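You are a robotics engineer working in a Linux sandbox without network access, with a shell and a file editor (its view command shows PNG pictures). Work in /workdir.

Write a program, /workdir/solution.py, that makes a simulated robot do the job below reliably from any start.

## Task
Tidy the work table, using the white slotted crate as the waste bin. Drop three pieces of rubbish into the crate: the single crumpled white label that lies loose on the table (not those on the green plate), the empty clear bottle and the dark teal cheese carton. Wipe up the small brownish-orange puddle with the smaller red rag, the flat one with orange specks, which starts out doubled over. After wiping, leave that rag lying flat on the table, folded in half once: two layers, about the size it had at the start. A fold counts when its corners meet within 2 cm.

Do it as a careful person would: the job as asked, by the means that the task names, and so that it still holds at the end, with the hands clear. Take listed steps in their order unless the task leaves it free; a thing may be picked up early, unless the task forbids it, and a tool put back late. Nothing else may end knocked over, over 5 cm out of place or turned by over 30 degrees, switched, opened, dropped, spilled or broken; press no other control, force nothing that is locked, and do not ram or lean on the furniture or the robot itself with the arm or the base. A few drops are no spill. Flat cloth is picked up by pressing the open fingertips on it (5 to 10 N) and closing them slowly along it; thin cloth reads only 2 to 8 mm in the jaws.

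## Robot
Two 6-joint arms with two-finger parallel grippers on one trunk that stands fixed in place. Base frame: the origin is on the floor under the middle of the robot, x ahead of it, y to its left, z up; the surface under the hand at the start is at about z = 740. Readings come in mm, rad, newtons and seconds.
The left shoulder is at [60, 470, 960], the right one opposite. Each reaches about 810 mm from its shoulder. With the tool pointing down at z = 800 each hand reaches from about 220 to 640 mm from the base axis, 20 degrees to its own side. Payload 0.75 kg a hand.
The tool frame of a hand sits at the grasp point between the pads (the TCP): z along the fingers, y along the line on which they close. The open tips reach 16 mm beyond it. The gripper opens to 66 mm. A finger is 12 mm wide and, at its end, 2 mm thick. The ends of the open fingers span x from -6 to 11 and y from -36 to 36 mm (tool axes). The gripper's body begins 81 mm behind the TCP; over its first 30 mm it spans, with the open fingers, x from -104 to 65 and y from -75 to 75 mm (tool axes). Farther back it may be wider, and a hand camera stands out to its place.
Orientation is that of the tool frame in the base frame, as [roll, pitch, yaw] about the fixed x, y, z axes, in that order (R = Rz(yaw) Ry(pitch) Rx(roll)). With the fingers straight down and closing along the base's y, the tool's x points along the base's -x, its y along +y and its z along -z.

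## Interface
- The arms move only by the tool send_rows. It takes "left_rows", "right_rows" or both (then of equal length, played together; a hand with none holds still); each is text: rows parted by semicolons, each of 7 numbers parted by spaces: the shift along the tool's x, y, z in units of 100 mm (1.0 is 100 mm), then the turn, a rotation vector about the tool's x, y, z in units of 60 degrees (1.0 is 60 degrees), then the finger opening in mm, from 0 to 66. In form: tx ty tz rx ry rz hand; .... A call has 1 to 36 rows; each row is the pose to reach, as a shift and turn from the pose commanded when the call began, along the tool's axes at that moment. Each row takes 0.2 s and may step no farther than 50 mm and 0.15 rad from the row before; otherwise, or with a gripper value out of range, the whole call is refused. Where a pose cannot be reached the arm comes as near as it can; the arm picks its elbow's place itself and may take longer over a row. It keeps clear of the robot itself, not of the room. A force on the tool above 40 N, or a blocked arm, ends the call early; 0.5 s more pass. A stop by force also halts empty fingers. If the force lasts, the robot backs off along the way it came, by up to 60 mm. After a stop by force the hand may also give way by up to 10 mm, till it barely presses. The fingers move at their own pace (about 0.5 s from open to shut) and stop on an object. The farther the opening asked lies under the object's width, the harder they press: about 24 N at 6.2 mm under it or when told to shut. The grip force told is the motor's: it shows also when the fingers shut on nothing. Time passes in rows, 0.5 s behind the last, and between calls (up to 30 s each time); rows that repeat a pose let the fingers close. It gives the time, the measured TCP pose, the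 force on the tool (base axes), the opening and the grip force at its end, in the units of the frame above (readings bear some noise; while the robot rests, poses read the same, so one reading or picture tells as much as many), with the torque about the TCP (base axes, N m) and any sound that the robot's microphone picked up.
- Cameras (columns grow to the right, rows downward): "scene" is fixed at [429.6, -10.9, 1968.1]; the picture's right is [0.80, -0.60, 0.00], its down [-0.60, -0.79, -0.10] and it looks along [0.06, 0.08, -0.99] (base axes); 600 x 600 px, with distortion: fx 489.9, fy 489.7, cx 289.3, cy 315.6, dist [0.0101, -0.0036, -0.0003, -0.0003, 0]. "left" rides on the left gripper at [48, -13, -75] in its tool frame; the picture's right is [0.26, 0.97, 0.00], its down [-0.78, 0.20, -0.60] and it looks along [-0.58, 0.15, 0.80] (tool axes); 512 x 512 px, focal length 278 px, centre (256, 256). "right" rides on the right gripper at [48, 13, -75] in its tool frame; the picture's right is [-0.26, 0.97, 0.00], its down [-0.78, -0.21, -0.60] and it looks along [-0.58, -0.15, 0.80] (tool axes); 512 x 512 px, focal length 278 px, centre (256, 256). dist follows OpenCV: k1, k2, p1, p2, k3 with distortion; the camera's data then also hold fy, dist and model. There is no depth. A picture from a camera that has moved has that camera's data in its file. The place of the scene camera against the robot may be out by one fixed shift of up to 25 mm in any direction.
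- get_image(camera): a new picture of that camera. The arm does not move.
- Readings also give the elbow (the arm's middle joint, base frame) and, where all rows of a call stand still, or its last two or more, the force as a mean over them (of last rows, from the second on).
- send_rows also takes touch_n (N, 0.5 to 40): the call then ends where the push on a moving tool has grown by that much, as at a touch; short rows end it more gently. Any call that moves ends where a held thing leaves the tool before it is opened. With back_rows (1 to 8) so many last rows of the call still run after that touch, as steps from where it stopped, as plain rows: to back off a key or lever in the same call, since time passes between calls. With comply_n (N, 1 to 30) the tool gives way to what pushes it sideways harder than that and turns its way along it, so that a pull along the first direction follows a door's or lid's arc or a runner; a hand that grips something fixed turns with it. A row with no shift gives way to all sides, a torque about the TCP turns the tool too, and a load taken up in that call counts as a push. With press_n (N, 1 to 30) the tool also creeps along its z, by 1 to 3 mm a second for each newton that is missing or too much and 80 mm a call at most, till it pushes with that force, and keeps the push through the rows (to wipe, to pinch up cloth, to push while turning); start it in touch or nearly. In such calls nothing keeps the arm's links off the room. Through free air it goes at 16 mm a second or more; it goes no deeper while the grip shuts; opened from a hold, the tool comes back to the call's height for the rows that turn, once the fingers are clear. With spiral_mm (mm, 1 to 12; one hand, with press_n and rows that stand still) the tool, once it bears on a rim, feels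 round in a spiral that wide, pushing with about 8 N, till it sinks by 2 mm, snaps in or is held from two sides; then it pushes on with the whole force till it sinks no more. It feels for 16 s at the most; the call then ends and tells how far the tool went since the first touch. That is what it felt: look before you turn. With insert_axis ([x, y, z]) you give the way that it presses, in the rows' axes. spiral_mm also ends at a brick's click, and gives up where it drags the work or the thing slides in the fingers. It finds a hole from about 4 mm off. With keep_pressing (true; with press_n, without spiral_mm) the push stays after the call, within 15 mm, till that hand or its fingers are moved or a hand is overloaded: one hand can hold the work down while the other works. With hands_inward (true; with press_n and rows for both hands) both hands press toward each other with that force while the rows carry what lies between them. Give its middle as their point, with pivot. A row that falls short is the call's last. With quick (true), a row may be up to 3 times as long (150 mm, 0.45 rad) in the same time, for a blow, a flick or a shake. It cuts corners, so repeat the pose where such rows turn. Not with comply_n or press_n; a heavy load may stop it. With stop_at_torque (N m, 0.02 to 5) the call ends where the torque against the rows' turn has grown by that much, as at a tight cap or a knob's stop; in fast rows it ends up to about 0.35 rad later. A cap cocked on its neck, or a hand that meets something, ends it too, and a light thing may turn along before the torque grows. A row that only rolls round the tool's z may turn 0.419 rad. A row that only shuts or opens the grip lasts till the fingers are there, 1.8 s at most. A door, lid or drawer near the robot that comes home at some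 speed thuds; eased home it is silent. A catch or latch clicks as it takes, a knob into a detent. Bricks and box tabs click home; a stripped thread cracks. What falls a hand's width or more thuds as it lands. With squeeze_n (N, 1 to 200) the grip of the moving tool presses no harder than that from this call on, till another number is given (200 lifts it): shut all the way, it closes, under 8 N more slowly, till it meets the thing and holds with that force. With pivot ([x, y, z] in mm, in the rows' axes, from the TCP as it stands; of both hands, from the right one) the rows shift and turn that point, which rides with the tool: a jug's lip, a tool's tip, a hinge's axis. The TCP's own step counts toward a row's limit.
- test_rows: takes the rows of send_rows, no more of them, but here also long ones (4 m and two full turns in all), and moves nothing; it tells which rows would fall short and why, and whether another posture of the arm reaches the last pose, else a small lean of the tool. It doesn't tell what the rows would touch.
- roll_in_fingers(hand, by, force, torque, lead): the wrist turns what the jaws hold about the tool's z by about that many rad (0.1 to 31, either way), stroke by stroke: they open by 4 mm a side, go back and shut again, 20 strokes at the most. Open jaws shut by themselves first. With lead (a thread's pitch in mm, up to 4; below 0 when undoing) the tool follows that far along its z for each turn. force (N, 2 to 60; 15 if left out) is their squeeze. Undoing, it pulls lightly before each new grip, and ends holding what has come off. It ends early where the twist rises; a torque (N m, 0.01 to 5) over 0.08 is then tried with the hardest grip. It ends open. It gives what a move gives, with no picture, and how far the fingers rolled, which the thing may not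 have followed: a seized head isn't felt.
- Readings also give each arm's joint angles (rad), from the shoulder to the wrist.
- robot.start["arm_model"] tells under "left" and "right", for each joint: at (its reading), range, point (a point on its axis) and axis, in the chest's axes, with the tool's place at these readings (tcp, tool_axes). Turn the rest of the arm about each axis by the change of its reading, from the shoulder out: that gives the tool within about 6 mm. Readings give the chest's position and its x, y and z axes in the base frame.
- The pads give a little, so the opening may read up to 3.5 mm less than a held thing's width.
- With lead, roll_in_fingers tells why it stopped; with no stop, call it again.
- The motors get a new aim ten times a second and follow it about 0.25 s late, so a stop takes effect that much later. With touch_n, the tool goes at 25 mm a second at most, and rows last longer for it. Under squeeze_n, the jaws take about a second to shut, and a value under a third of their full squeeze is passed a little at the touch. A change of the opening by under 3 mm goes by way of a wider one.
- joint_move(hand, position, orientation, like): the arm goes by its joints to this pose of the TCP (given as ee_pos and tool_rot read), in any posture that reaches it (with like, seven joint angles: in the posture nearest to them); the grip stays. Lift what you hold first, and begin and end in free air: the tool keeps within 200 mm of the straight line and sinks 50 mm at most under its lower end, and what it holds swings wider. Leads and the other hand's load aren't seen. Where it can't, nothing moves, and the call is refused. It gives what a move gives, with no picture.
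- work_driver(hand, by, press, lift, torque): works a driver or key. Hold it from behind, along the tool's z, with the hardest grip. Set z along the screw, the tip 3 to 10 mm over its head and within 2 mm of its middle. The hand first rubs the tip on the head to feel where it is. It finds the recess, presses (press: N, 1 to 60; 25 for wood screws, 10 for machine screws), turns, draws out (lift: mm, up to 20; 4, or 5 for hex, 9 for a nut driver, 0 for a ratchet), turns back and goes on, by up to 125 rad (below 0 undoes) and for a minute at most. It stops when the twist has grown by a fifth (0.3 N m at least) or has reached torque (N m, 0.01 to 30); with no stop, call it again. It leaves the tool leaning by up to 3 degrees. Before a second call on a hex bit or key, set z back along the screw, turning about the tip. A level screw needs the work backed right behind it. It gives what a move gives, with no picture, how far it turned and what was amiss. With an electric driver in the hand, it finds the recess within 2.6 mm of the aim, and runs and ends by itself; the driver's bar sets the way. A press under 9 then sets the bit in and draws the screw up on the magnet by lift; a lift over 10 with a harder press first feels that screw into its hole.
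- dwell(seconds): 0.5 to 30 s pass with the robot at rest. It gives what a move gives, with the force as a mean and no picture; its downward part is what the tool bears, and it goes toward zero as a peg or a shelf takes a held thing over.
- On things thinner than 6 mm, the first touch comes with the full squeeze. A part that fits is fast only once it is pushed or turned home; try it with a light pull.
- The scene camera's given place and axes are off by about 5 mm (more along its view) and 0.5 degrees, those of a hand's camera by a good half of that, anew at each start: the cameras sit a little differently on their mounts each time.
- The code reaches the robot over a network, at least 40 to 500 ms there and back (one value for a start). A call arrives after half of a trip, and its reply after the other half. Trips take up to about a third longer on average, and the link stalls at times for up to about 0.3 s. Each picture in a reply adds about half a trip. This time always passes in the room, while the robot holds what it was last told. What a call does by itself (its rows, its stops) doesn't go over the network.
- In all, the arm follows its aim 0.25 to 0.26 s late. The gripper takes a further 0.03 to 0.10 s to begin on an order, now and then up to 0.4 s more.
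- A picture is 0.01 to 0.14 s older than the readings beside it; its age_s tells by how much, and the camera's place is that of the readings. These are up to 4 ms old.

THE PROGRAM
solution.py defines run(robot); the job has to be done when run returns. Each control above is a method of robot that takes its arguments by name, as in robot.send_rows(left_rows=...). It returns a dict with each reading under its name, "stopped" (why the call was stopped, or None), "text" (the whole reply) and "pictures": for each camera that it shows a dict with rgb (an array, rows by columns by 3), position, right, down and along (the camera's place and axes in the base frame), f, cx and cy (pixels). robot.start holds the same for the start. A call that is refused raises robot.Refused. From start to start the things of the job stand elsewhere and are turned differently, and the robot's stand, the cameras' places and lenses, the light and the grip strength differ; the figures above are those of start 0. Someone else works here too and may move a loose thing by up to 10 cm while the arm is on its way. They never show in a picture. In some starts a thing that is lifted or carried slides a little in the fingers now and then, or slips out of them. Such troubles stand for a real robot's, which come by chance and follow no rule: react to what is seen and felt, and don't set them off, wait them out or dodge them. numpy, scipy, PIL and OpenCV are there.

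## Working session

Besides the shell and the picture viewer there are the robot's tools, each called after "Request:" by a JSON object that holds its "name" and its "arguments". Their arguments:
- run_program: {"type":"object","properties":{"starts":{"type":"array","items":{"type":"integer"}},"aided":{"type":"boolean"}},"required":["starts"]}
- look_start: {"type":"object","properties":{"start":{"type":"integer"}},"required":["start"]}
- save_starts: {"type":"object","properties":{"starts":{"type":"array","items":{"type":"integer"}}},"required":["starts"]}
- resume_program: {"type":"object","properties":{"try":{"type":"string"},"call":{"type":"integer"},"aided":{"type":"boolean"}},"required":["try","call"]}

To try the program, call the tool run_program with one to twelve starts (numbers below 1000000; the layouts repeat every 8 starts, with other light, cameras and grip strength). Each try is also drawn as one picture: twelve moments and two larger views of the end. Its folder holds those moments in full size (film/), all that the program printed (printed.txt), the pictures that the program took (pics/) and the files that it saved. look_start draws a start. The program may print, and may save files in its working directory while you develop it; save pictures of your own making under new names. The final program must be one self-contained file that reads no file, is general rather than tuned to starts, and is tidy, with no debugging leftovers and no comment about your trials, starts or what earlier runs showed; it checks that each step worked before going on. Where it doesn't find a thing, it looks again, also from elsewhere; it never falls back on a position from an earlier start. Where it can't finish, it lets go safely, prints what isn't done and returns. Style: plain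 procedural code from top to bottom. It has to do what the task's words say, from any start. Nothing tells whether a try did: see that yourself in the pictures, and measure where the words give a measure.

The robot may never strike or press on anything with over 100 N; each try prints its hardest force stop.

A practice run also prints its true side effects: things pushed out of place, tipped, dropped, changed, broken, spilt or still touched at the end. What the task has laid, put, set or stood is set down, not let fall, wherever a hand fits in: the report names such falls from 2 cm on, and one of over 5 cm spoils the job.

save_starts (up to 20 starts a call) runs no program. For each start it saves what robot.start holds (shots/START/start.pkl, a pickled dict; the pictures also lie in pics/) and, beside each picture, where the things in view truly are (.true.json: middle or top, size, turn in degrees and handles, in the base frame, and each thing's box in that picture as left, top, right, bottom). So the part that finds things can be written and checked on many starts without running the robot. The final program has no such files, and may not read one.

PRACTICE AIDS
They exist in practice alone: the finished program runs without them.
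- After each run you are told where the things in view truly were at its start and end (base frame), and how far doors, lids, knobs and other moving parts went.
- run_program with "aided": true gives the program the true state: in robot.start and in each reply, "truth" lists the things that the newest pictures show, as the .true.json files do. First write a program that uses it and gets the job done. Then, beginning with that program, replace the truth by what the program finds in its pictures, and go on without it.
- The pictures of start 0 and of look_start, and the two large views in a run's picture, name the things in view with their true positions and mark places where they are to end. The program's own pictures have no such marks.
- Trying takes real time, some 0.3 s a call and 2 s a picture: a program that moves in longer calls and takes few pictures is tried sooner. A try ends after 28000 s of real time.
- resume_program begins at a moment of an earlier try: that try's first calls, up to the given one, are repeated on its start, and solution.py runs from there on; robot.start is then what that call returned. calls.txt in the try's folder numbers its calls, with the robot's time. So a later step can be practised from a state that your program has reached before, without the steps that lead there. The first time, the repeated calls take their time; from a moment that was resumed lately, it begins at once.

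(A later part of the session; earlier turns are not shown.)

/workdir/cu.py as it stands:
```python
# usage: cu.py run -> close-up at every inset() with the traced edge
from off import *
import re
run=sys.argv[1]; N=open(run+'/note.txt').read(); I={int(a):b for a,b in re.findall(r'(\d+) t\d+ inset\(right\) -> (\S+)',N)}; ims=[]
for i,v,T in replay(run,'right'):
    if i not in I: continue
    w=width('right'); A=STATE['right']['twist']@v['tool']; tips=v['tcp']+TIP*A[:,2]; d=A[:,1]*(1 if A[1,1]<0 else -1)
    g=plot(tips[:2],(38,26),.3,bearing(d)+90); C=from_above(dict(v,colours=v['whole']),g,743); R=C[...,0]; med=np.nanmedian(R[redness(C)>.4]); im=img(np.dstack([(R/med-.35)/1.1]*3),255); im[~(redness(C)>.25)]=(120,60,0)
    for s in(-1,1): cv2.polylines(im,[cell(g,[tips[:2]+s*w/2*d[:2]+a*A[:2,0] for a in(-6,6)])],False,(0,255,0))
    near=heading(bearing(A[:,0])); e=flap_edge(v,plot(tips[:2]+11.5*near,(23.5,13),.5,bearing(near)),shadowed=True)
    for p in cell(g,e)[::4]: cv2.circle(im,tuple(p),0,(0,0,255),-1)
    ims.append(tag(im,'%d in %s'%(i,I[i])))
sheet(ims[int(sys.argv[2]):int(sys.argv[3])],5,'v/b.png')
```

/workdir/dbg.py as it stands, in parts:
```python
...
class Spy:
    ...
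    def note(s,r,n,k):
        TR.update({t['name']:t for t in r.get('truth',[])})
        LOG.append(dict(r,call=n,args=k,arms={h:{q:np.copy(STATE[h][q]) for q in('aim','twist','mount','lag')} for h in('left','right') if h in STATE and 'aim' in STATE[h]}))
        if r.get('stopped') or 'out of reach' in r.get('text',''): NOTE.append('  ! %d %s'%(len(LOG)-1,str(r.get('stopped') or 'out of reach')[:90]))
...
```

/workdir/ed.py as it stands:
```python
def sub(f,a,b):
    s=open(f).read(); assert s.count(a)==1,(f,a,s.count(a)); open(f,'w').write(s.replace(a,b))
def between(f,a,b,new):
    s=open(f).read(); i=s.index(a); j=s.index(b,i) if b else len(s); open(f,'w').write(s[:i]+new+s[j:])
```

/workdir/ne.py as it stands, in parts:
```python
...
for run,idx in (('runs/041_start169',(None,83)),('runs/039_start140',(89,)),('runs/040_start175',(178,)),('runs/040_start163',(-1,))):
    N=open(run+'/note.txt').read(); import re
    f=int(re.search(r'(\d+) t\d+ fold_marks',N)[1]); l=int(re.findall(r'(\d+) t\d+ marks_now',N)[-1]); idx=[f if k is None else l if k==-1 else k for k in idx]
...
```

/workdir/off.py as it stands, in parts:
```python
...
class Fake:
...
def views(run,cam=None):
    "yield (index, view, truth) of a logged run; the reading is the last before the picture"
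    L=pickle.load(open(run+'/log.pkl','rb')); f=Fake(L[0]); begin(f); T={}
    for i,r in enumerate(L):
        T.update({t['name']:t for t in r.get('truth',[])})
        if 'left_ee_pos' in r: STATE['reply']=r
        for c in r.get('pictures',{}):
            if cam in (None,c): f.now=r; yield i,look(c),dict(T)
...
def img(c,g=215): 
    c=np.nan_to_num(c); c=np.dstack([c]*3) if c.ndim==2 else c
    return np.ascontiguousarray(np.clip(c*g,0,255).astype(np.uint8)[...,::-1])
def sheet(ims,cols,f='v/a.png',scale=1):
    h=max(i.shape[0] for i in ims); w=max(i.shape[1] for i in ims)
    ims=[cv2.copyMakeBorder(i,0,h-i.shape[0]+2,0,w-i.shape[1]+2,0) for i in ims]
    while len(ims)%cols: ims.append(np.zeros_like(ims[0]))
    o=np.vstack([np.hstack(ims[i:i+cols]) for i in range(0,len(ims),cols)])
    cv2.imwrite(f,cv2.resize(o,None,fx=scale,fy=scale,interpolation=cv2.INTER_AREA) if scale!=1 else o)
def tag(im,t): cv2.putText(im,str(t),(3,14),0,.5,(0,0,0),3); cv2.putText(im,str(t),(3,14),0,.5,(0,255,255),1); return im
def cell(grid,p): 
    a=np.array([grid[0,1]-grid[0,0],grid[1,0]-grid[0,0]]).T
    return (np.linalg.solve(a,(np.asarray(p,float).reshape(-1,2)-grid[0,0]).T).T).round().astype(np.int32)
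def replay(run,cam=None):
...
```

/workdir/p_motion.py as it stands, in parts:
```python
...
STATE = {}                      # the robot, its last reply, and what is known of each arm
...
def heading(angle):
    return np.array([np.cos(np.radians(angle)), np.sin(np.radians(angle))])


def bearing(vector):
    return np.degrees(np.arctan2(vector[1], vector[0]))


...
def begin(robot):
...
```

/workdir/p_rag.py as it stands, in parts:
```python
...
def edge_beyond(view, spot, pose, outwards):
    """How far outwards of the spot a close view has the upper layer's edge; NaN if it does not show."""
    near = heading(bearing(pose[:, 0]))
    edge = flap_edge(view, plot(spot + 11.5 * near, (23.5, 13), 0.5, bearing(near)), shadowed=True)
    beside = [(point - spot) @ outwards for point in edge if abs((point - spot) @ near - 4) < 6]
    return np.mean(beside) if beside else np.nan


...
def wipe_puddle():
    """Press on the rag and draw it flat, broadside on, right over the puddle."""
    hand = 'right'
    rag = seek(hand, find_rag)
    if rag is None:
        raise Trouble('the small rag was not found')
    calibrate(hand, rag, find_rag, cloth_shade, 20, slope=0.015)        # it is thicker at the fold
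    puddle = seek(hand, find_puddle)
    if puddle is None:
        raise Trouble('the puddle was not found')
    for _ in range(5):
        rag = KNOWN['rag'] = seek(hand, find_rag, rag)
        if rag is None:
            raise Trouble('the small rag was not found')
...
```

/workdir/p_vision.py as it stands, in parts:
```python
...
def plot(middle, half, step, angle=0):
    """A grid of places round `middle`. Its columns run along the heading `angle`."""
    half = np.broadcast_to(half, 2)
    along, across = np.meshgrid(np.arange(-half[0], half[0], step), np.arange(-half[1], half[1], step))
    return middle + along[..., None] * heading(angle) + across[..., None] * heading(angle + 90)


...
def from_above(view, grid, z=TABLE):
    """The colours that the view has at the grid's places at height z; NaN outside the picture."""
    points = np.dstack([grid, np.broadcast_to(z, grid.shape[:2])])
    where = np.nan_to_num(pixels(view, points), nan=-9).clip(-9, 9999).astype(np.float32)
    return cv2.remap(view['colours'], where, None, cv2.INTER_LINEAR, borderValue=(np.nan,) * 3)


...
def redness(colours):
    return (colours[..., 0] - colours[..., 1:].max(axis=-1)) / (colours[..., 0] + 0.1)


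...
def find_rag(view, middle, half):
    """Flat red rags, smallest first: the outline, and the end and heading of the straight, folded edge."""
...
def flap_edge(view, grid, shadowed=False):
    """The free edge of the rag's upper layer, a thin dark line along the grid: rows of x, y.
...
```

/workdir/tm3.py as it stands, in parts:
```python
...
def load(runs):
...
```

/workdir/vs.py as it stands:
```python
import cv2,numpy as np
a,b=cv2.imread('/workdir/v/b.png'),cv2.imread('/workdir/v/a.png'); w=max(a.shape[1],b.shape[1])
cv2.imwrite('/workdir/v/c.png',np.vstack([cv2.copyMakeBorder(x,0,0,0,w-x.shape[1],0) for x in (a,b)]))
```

```bash
cd /workdir; python - <<'E'
from ed import *
sub('off.py','''    L=pickle.load(open(run+'/log.pkl','rb')); f=Fake(L[0]); begin(f); T={}
    for i,r in enumerate(L):
        T.update({t['name']:t for t in r.get('truth',[])})
        if 'left_ee_pos' in r: STATE['reply']=r
        for h,a''','''    L=pickle.load(open(run+'/log.pkl','rb')); T={}
    if 'left' in L[0].get('pictures',{}) and L[0]['t']<1: f=Fake(L[0])
    else: f=Fake(pickle.load(open(sorted(glob.glob('runs/*_start'+run.split('start')[1]+'/log.pkl'))[0],'rb'))[0])
    begin(f)
    for i,r in enumerate(L):
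        T.update({t['name']:t for t in r.get('truth',[])})
        if 'left_ee_pos' in r: STATE['reply']=r
        for h,a''')
E
python cu.py runs/046_start169 0 10; cp v/b.png v/a.png;  python cu.py runs/047_start140 0 10; python vs.py
```

```text
(no output)
```

View /workdir/v/c.png

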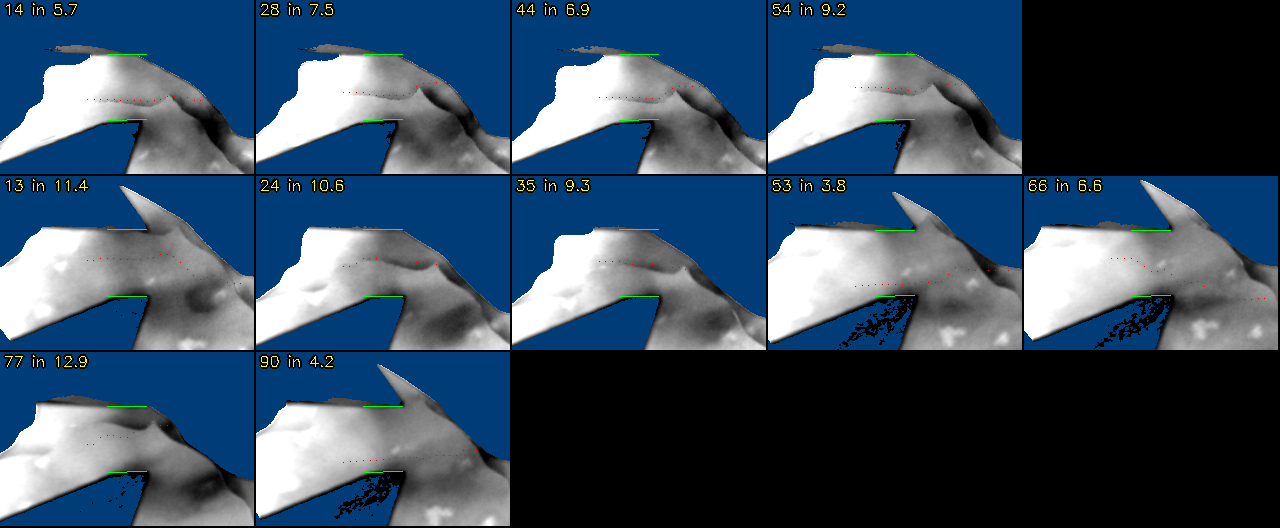

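```bash
cd /workdir && cat > hv.py <<'E'
# usage: hv.py run... -> hover close-ups of near-end landings with the traced edge
from off import *
import re
ims=[]
for run in sys.argv[1:]:
    N=open(run+'/note.txt').read(); D={int(a):np.array(b.split(),float) for a,b in re.findall(r'(\d+) t\d+ drift\(\) -> \[([^\]]*)\]',N)}; S=[int(a) for a in re.findall(r'(\d+) t\d+ seek',N)]; k=0
    for i,v,T in replay(run,'right'):
        if i in S: rag=find_rag(v,np.array(T['small rag']['centre'][:2]),180)[0]; spot0=rag['origin']+26*rag['along']+49*rag['across']; o=heading(rag['angle']-130)
        if i not in D or k>=5: continue
        k+=1; spot=spot0+D[i]; A=STATE['right']['twist']@v['tool']
        g=plot(spot,(38,26),.3,bearing(o)+90); C=from_above(v,g,743); R=np.nan_to_num(C[...,0]); med=np.nanmedian(R[redness(C)>.4]); im=img(np.dstack([(R/med-.55)/.8]*3),255); im[~(redness(C)>.25)]=(120,60,0)
        near=heading(bearing(A[:,0])); e=flap_edge(v,plot(spot+11.5*near,(23.5,13),.5,bearing(near)),shadowed=True)
        for p in cell(g,e)[::4]: cv2.circle(im,tuple(p),0,(0,0,255),-1)
        cv2.circle(im,tuple(cell(g,spot)[0]),2,(0,255,0),-1)
        ims.append(tag(im,'%d %s e%.1f'%(i,D[i],edge_beyond(v,spot,A,o))))
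sheet(ims,5)
E
python hv.py runs/046_start169 runs/047_start140
```

```text
(no output)
```

View /workdir/v/a.png

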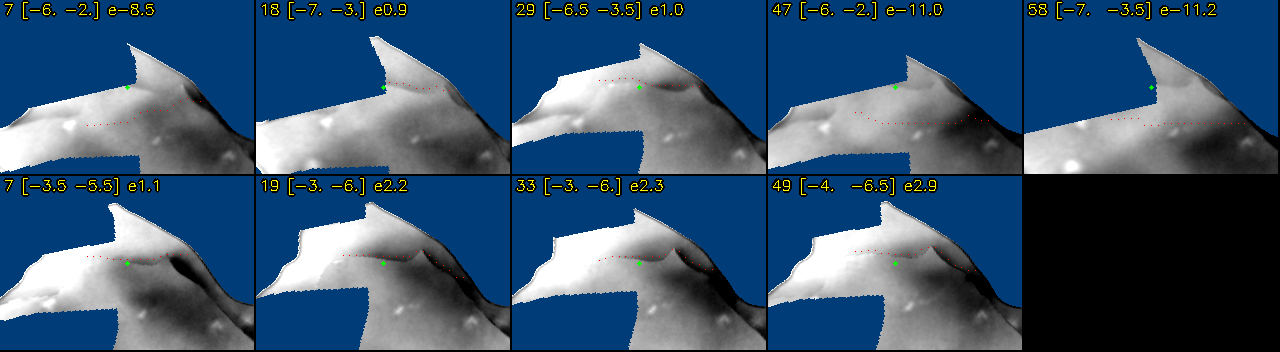

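```bash
cd /workdir && ls && cat mk.sh && wc -l p_*.py
```

```text
ba.pkl
ba.py
ba2.pkl
ba2.py
cache.pkl
cal.py
cal_cache.pkl
cu.py
dbg.py
ed.py
fp.py
ft.py
ft2.py
hv.py
info.py
kin.py
last.sh
lg.py
ll.py
lt.py
lt2.py
mk.sh
mkcache.py
mkres.py
mont.py
ne.py
off.py
old2_p_rag.py
old3_p_rag.py
old3_p_vision.py
old4_p_job.py
old4_p_motion.py
old4_p_rag.py
old_p_job.py
old_p_rag.py
p_job.py
p_motion.py
p_rag.py
p_things.py
p_vision.py
pics
pnp.py
pv.py
pv2.py
pv3.py
rag_cache.pkl
rag_cache3.pkl
rs.sh
runs
rv.py
shots
sm.sh
solution.py
start0
t1.py
t10.py
t11.py
t12.py
t13.py
t14.py
t15.py
t16.py
t17.pkl
t17.py
t17.txt
t18.py
t19.py
t2.py
t20.py
t21.py
t22.pkl
t22.py
t23.py
t24.pkl
t24.py
t25.py
t26.py
t3.py
t4.py
t5.py
t6.py
t7.py
t8.py
t9.py
tc.py
tc2.py
tc3.py
tm.py
tm2.py
tm3.py
ts.py
ts2.py
tv.py
tv2.py
v
vis.py
vs.py
x.py
x_dbl.py
x_lab.py
x_lab2.py
x_lab3.py
x_ne.py
x_rag.py
x_recover.py
x_sp.py
x_stall.py
xlib.py
# ./mk.sh [extra files] -> solution.py
cd /workdir; cat p_motion.py p_vision.py p_things.py p_job.py p_rag.py "$@" > solution.py; python -m pyflakes solution.py 2>/dev/null; python -c "import ast;ast.parse(open('solution.py').read())"
  458 p_job.py
  246 p_motion.py
  293 p_rag.py
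  157 p_things.py
  279 p_vision.py
 1433 total
```

```bash
cd /workdir && cat p_rag.py
```

```text
# ---------------------------------------------------------------- wiping and folding

def cloth_shade(colours):
    return redness(colours).clip(0.25, 1) - 0.25


def with_maps(rag):
    """The rag with maps of its silhouette and of its specks, in cells of 1 mm."""
    grid = plot(rag['middle'], 170, 1.0)
    colours = np.nan_to_num(from_above(rag['view'], grid, rag['z']))
    cloth = cv2.fillPoly(np.zeros(grid.shape[:2], np.uint8), [np.int32(np.round(rag['outline'] - grid[0, 0]))], 1)
    cloth = grown(grown(cloth, 9), -9)
    share = colours[..., 1] / (colours[..., 0] + 0.05)
    specks = grown(cloth, -3) * (share - np.median(share[cloth]) - 0.04).clip(0, 0.15)
    return dict(rag, corner=grid[0, 0], silhouette=blur(cloth, 2), specks=np.sqrt(blur(specks, 2)))


def sample(rag, feature, grid):
    return cv2.remap(rag[feature], np.float32(grid - rag['corner']), None, cv2.INTER_LINEAR)


def in_rag(rag, points):
    """Places as distances along the fold and from it."""
    return (points - rag['origin']) @ np.array([rag['along'], rag['across']]).T


def fold_marks(rag):
    """The near and far corners of both layers, and a handle for each on the upper layer's edge."""
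    middle = rag['origin'] + rag['long'] / 2 * rag['along'] + 65 * rag['across']
    edge = flap_edge(rag['view'], plot(middle, (rag['long'] / 2 + 8, 45), 0.5, rag['angle']))
    outline, traced = in_rag(rag, rag['outline']), in_rag(rag, edge)
    share = traced[:, 0] / rag['long']
    near, far = traced[abs(share - 0.13) < 0.06], traced[share > 0.8]
    handles = [edge[abs(share - wanted) < 0.03] for wanted in HANDLES]
    if min(map(len, [near, far, *handles])) < 2:
        raise Trouble('the upper layer of the rag does not show')
    under = [outline[np.argmax(outline @ [-1, 0.8])] + [1, -1], outline[np.argmax(outline @ [1, 0.8])] + [2, 0]]
    over = [near[np.argmax(near @ [-0.42, 1])] - [4, 7], far[np.argmax(far @ [1, 1])] - [0, 3]]     # less the shadow
    under, over = (rag['origin'] + corners @ np.array([rag['along'], rag['across']]) for corners in (under, over))
    slopes = [np.clip(wrap(bearing(part[-1] - part[0]) - rag['angle']), -20, 20) for part in handles]
    return {'under': under, 'over': over, 'handles': [part.mean(axis=0) for part in handles],
            'headings': rag['angle'] + np.array(slopes), 'edge': traced}


def follow(rag, marks, latest, feature, band, spot, radius, guess, turns, reach=36):
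    """Where a piece of the rag round `spot` is in a later view, and how far it has turned.

    The piece is cut to a band of distances beyond the upper layer's edge.
    """
    image = sample(latest, feature, plot(guess, radius + reach, 1.0, rag['angle']))
    unlikely = 0.15 / radius * np.linalg.norm(plot(np.zeros(2), reach + 0.5, 1.0) + 0.5, axis=-1)
    best = (-1, guess, 0)
    for turn in turns:
        piece = plot(spot, radius, 1.0, rag['angle'] - turn)
        along, across = np.moveaxis(in_rag(rag, piece), -1, 0)
        over_edge = across - np.interp(along, *marks['edge'].T)
        mask = (over_edge > band[0]) & (over_edge < band[1]) & (across > 8)
        mask = np.float32(mask & (np.linalg.norm(piece - spot, axis=-1) < radius))
        fit = cv2.matchTemplate(image, sample(rag, feature, piece), cv2.TM_CCOEFF_NORMED, mask=mask)
        _, score, _, (column, row) = cv2.minMaxLoc(np.nan_to_num(fit, posinf=0, neginf=0).clip(-1, 1) - unlikely)
        if score > best[0]:
            best = (score, guess + (column - reach) * rag['along'] - (row - reach) * rag['across'], turn)
    return best[1:]


def carried(points, old, new, turn):
    return new + (np.array(points) - old) @ turning([0, 0, turn])[:2, :2].T


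def marks_now(rag, marks, latest):
    """The marks, followed into a later view: the lower layer by its outline, the upper one by its specks.

    Each layer is matched as a whole first, and then piece by piece, since it bends.
    """
    track = functools.partial(follow, with_maps(rag), marks, with_maps(latest))
    middle, flap = marks['under'].mean(axis=0), marks['over'].mean(axis=0)
    moved, turned = latest['centre'] - rag['centre'], wrap(latest['angle'] - rag['angle'], 180)
    at, turn = track('silhouette', (-12, 99), middle, 125, middle + moved, turned + np.arange(-15, 16, 1.5))
    pieces = zip(((-40, 99), (26, 99)), marks['under'], (50, 105), carried(marks['under'], middle, at, turn))
    under = [track('silhouette', *piece, turn + np.arange(-12, 13, 2), 20)[0] for piece in pieces]
    at, turn = track('specks', (-99, 1), flap, 110, flap + moved + 8 * rag['across'], turned + np.arange(-24, 13, 2))
    spots = [*marks['over'], *marks['handles']]
    places, turns = zip(*(track('specks', (-99, 1), spot, 64, guess, turn + np.arange(-12, 13, 1.5), 16)
                          for spot, guess in zip(spots, carried(spots, flap, at, turn))))
    return {'under': np.array(under), 'over': np.array(places[:2]), 'handles': places[2:],
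            'headings': marks['headings'] + turns[2:]}


def edge_beyond(view, spot, pose, outwards):
    """How far outwards of the spot a close view has the upper layer's edge; NaN if it does not show."""
    near = heading(bearing(pose[:, 0]))
    edge = flap_edge(view, plot(spot + 11.5 * near, (23.5, 13), 0.5, bearing(near)), shadowed=True)
    beside = [(point - spot) @ outwards for point in edge if abs((point - spot) @ near - 4) < 6]
    return np.mean(beside) if beside else np.nan


def inset(hand, outwards):
    """How far inside the upper layer's edge the inner fingertip stands."""
    view = look(hand)
    tool = STATE[hand]['twist'] @ view['tool']
    return width(hand) / 2 + edge_beyond(view, (view['tcp'] + TIP * tool[:, 2])[:2], tool, outwards)


def lift_off(hand, height):
    """Take the fingertips off the cloth. The soft arm would slip inwards as it rises, and drag the cloth."""
    goal = place(hand)[2] + height
    nudge(hand, -against_creep(hand, aim(hand), 3), 24, step=5)
    for _ in range(4):
        if place(hand)[2] < goal - 1:
            nudge(hand, z=goal - place(hand)[2], step=8)


def land(hand, view, spot, pose, opening, force, outwards=None):
    """Press the fingertips on the rag, checking from close by that they are at the spot.

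    Given the way `outwards` across the upper layer's edge, they are set astride that edge to the millimetre.
    """
    go_above(hand, pose, 65, opening)
    shift, bias = np.zeros(2), 0
    for leeway in (0, 0.2, 0.5, 1):
        come_down(hand, shifted(pose, shift), 24, 4)
        close = look(hand)
        shift = drift(view, close, spot, TABLE + 3, cloth_shade)
        if shift is not None and outwards is not None:
            shift += (edge_beyond(close, spot + shift, pose, outwards) + bias) * outwards
        if shift is None or not length(shift) < 32:
            break
        come_down(hand, shifted(pose, shift + against_creep(hand, pose, 2.5)), 18, 0.9)
        press(hand, force)
        if outwards is None:
            now = drift(view, look(hand), spot, TABLE + 3, cloth_shade)
            if now is not None and length(pose[:2, 3] + now - place(hand)[:2]) < 7:
                return True
        else:
            miss = inset(hand, outwards) - INSET
            if -1.1 - leeway < miss < 1.05 + leeway / 2:
                return True
            bias += 0.5 * np.nan_to_num(miss).clip(-3, 3)
        lift_off(hand, 20)
    go_clear(hand)
    return False


def still_wet(hand, puddle):
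    """What is left of the puddle; None if the table is clean there."""
    view = watch(hand, puddle['middle'], TABLE, 290)
    grid = plot(puddle['middle'], puddle['long'] / 2 + 30, 0.75)
    colours = blur(from_above(view, grid), 1)
    table = np.isfinite(colours[..., 0]) & ~grown(redness(colours) > 0.25, 8)
    wet = grown(grown(table & (tan(colours) > np.percentile(tan(colours)[table], 30) + 0.07), -2), 2)
    return dict(puddle, middle=grid[wet].mean(axis=0)) if wet.sum() * 0.75 ** 2 > 40 else None


def wipe_puddle():
    """Press on the rag and draw it flat, broadside on, right over the puddle."""
    hand = 'right'
    rag = seek(hand, find_rag)
    if rag is None:
        raise Trouble('the small rag was not found')
    calibrate(hand, rag, find_rag, cloth_shade, 20, slope=0.015)        # it is thicker at the fold
    puddle = seek(hand, find_puddle)
    if puddle is None:
        raise Trouble('the puddle was not found')
    for _ in range(5):
        rag = KNOWN['rag'] = seek(hand, find_rag, rag)
        if rag is None:
            raise Trouble('the small rag was not found')
        centre = rag['centre']
        broadside = bearing(puddle['middle'] - centre) - wrap(bearing(puddle['middle'] - centre) - rag['angle'] + 90, 180)
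        way = heading(broadside + np.clip(wrap(bearing(puddle['middle'] - centre) - broadside) * 0.75, -30, 30))
        offsets = rag['outline'] - centre
        lane = offsets[abs(offsets @ heading(bearing(way) + 90)) < 20] @ way
        spot = centre + min(36, lane.max() - 20) * way
        stroke = way * ((puddle['middle'] - centre) @ way - lane.min() + puddle['long'] / 2)
        yaw = outward(hand, spot) + wrap(rag['angle'] + 90 - outward(hand, spot), 180)
        pose, opening = best_grip(hand, 'rag', np.r_[spot, TABLE], TIP, [(yaw, 24, 0)])
        if not land(hand, rag['view'], spot, pose, opening, 4):
            continue
        goal = place(hand)[:2] + stroke
        for _ in range(3):
            if nudge(hand, goal - place(hand)[:2], step=10, press_n=4):
                break
            press(hand, 4)
        go_clear(hand)
        rag = KNOWN['rag'] = dict(rag, middle=rag['middle'] + stroke)
        puddle = still_wet(hand, puddle)
        if puddle is None:
            return
    raise Trouble('some of the puddle is left')


def pull_upper_layer(hand, view, handle, angle, pull, roll):
    """Pinch the free edge of the upper layer and draw it along just over the lower one.

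    One finger presses on the layer and pushes its edge against the other, which `roll` lifts a little.
    Returns how many layers the pinch held, or None if the fingers could not be set on the edge.
    """
    outwards = heading(angle - 90)
    yaw = outward(hand, handle) + wrap(angle - outward(hand, handle), 180)
    poses = (tips_on(handle, TABLE, yaw, roll * outwards + lean * heading(yaw)) for lean in range(0, 40, 4))
    stand = obstacles('rag')[0]
    pose = next((pose for pose in poses if can_reach(hand, pose, 10) and clearance(pose, 20, stand) > -10), None)
    if pose is None or not land(hand, view, handle, pose, 20, 3, outwards):
        return None
    shut(hand, 3)
    layers = 0 if not holds(hand) or STATE['reply'][hand + '_grip_force'] < 4 else 1 if width(hand) < 1.55 else 2
    if layers == 2:     # opening on the cloth smooths the crease out again
        nudge(hand, grip=22, rows=8, hold=1, press_n=3)
    goal = place(hand) + np.r_[pull, 6]
    lift_off(hand, 5)
    for _ in range(9 if layers == 1 else 0):
        miss = goal - place(hand)
        if length(miss[:2]) < 2 or not holds(hand):
            break
        nudge(hand, 0.6 * miss[:2], 0.5 * miss[2], step=4)
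    nudge(hand, grip=22, rows=5)
    go_clear(hand)
    return layers


def fold_rag():
    """Bring the corners of the upper layer onto those of the lower one."""
    hand, roll, fresh = 'right', 4, [0, 0, 0, 1, 1, 2, 2, 3, 3, 4, 4]
    rag = latest = seek(hand, find_rag, KNOWN.get('rag'))
    if rag is None:
        raise Trouble('the small rag was not found')
    marks = now = fold_marks(rag)
    for attempt in range(12):
        near, far = now['under'] - now['over']
        open_ends = length(near) > 16.5, length(far) > 16
        if not any(open_ends):
            return
        if not fresh:
            break
        which = fresh[0] if all(open_ends) else (min if open_ends[0] else max)(fresh, key=HANDLES.__getitem__)
        gap = near + (far - near) * (HANDLES[which] - 0.13) / 0.83
        pull = 0.52 * (gap @ rag['along']) * rag['along'] + 0.85 * (gap @ rag['across']) * rag['across']
        layers = pull_upper_layer(hand, latest['view'], now['handles'][which], now['headings'][which], pull, roll)
        latest = seek(hand, find_rag, latest)
        if latest is None:
            raise Trouble('the small rag was not found again')
        now = marks_now(rag, marks, latest)
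        fresh.remove(which)
        if layers == 1:     # pinched again at its crease, the cloth comes up with both layers
            fresh = [other for other in fresh if other != which]
        roll = np.clip(roll + {0: -1.2, 2: 1.5}.get(layers, 0), 1.5, 6)
    raise Trouble(f'the corners of the rag are {length(near):.0f} and {length(far):.0f} mm apart')


# ---------------------------------------------------------------- the job

def let_go(hand):
    """Put down what the hand holds, and take the hand out of the way."""
    if holds(hand) and STATE[hand]['grip'] < 1:
        for _ in range(4):
            height = place(hand)[2]
            press(hand, 4)
            if place(hand)[2] > height - 10:
                break
        nudge(hand, grip=OPEN, rows=10)
    go_clear(hand)
    swing(hand, rest_pose(hand), OPEN)


def attempt(what, hand, step, *arguments):
    """Do one step. If it fails, note why and let go safely."""
    try:
        step(*arguments)
        KNOWN['not done'].pop(what, None)
    except (Trouble, STATE['robot'].Refused, ValueError, cv2.error) as trouble:
        KNOWN['not done'][what] = trouble
        let_go(hand)
    return what not in KNOWN['not done']


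def run(robot):
    begin(robot)
    rubbish = [('label', find_label, take_label), ('bottle', find_bottle, take_bottle),
               ('carton', find_carton, take_carton)]
    try:
        attempt('looking over the table', 'left', survey)
        for _ in range(2):      # a piece that was hemmed in may be free once the others are gone
            rubbish = [piece for piece in rubbish if not attempt(f'binning the {piece[0]}', 'left', bin_rubbish, *piece)]
        attempt('parking the left arm', 'left', park, 'left')
        attempt('wiping up the puddle', 'right', wipe_puddle)
        attempt('folding the rag', 'right', fold_rag)
        attempt('parking the right arm', 'right', park, 'right')
    except robot.Refused as refusal:
        KNOWN['not done']['all later steps, since an arm cannot be moved clear'] = refusal
    for what, why in KNOWN['not done'].items():
        print(f'Not done: {what}: {why}')
```

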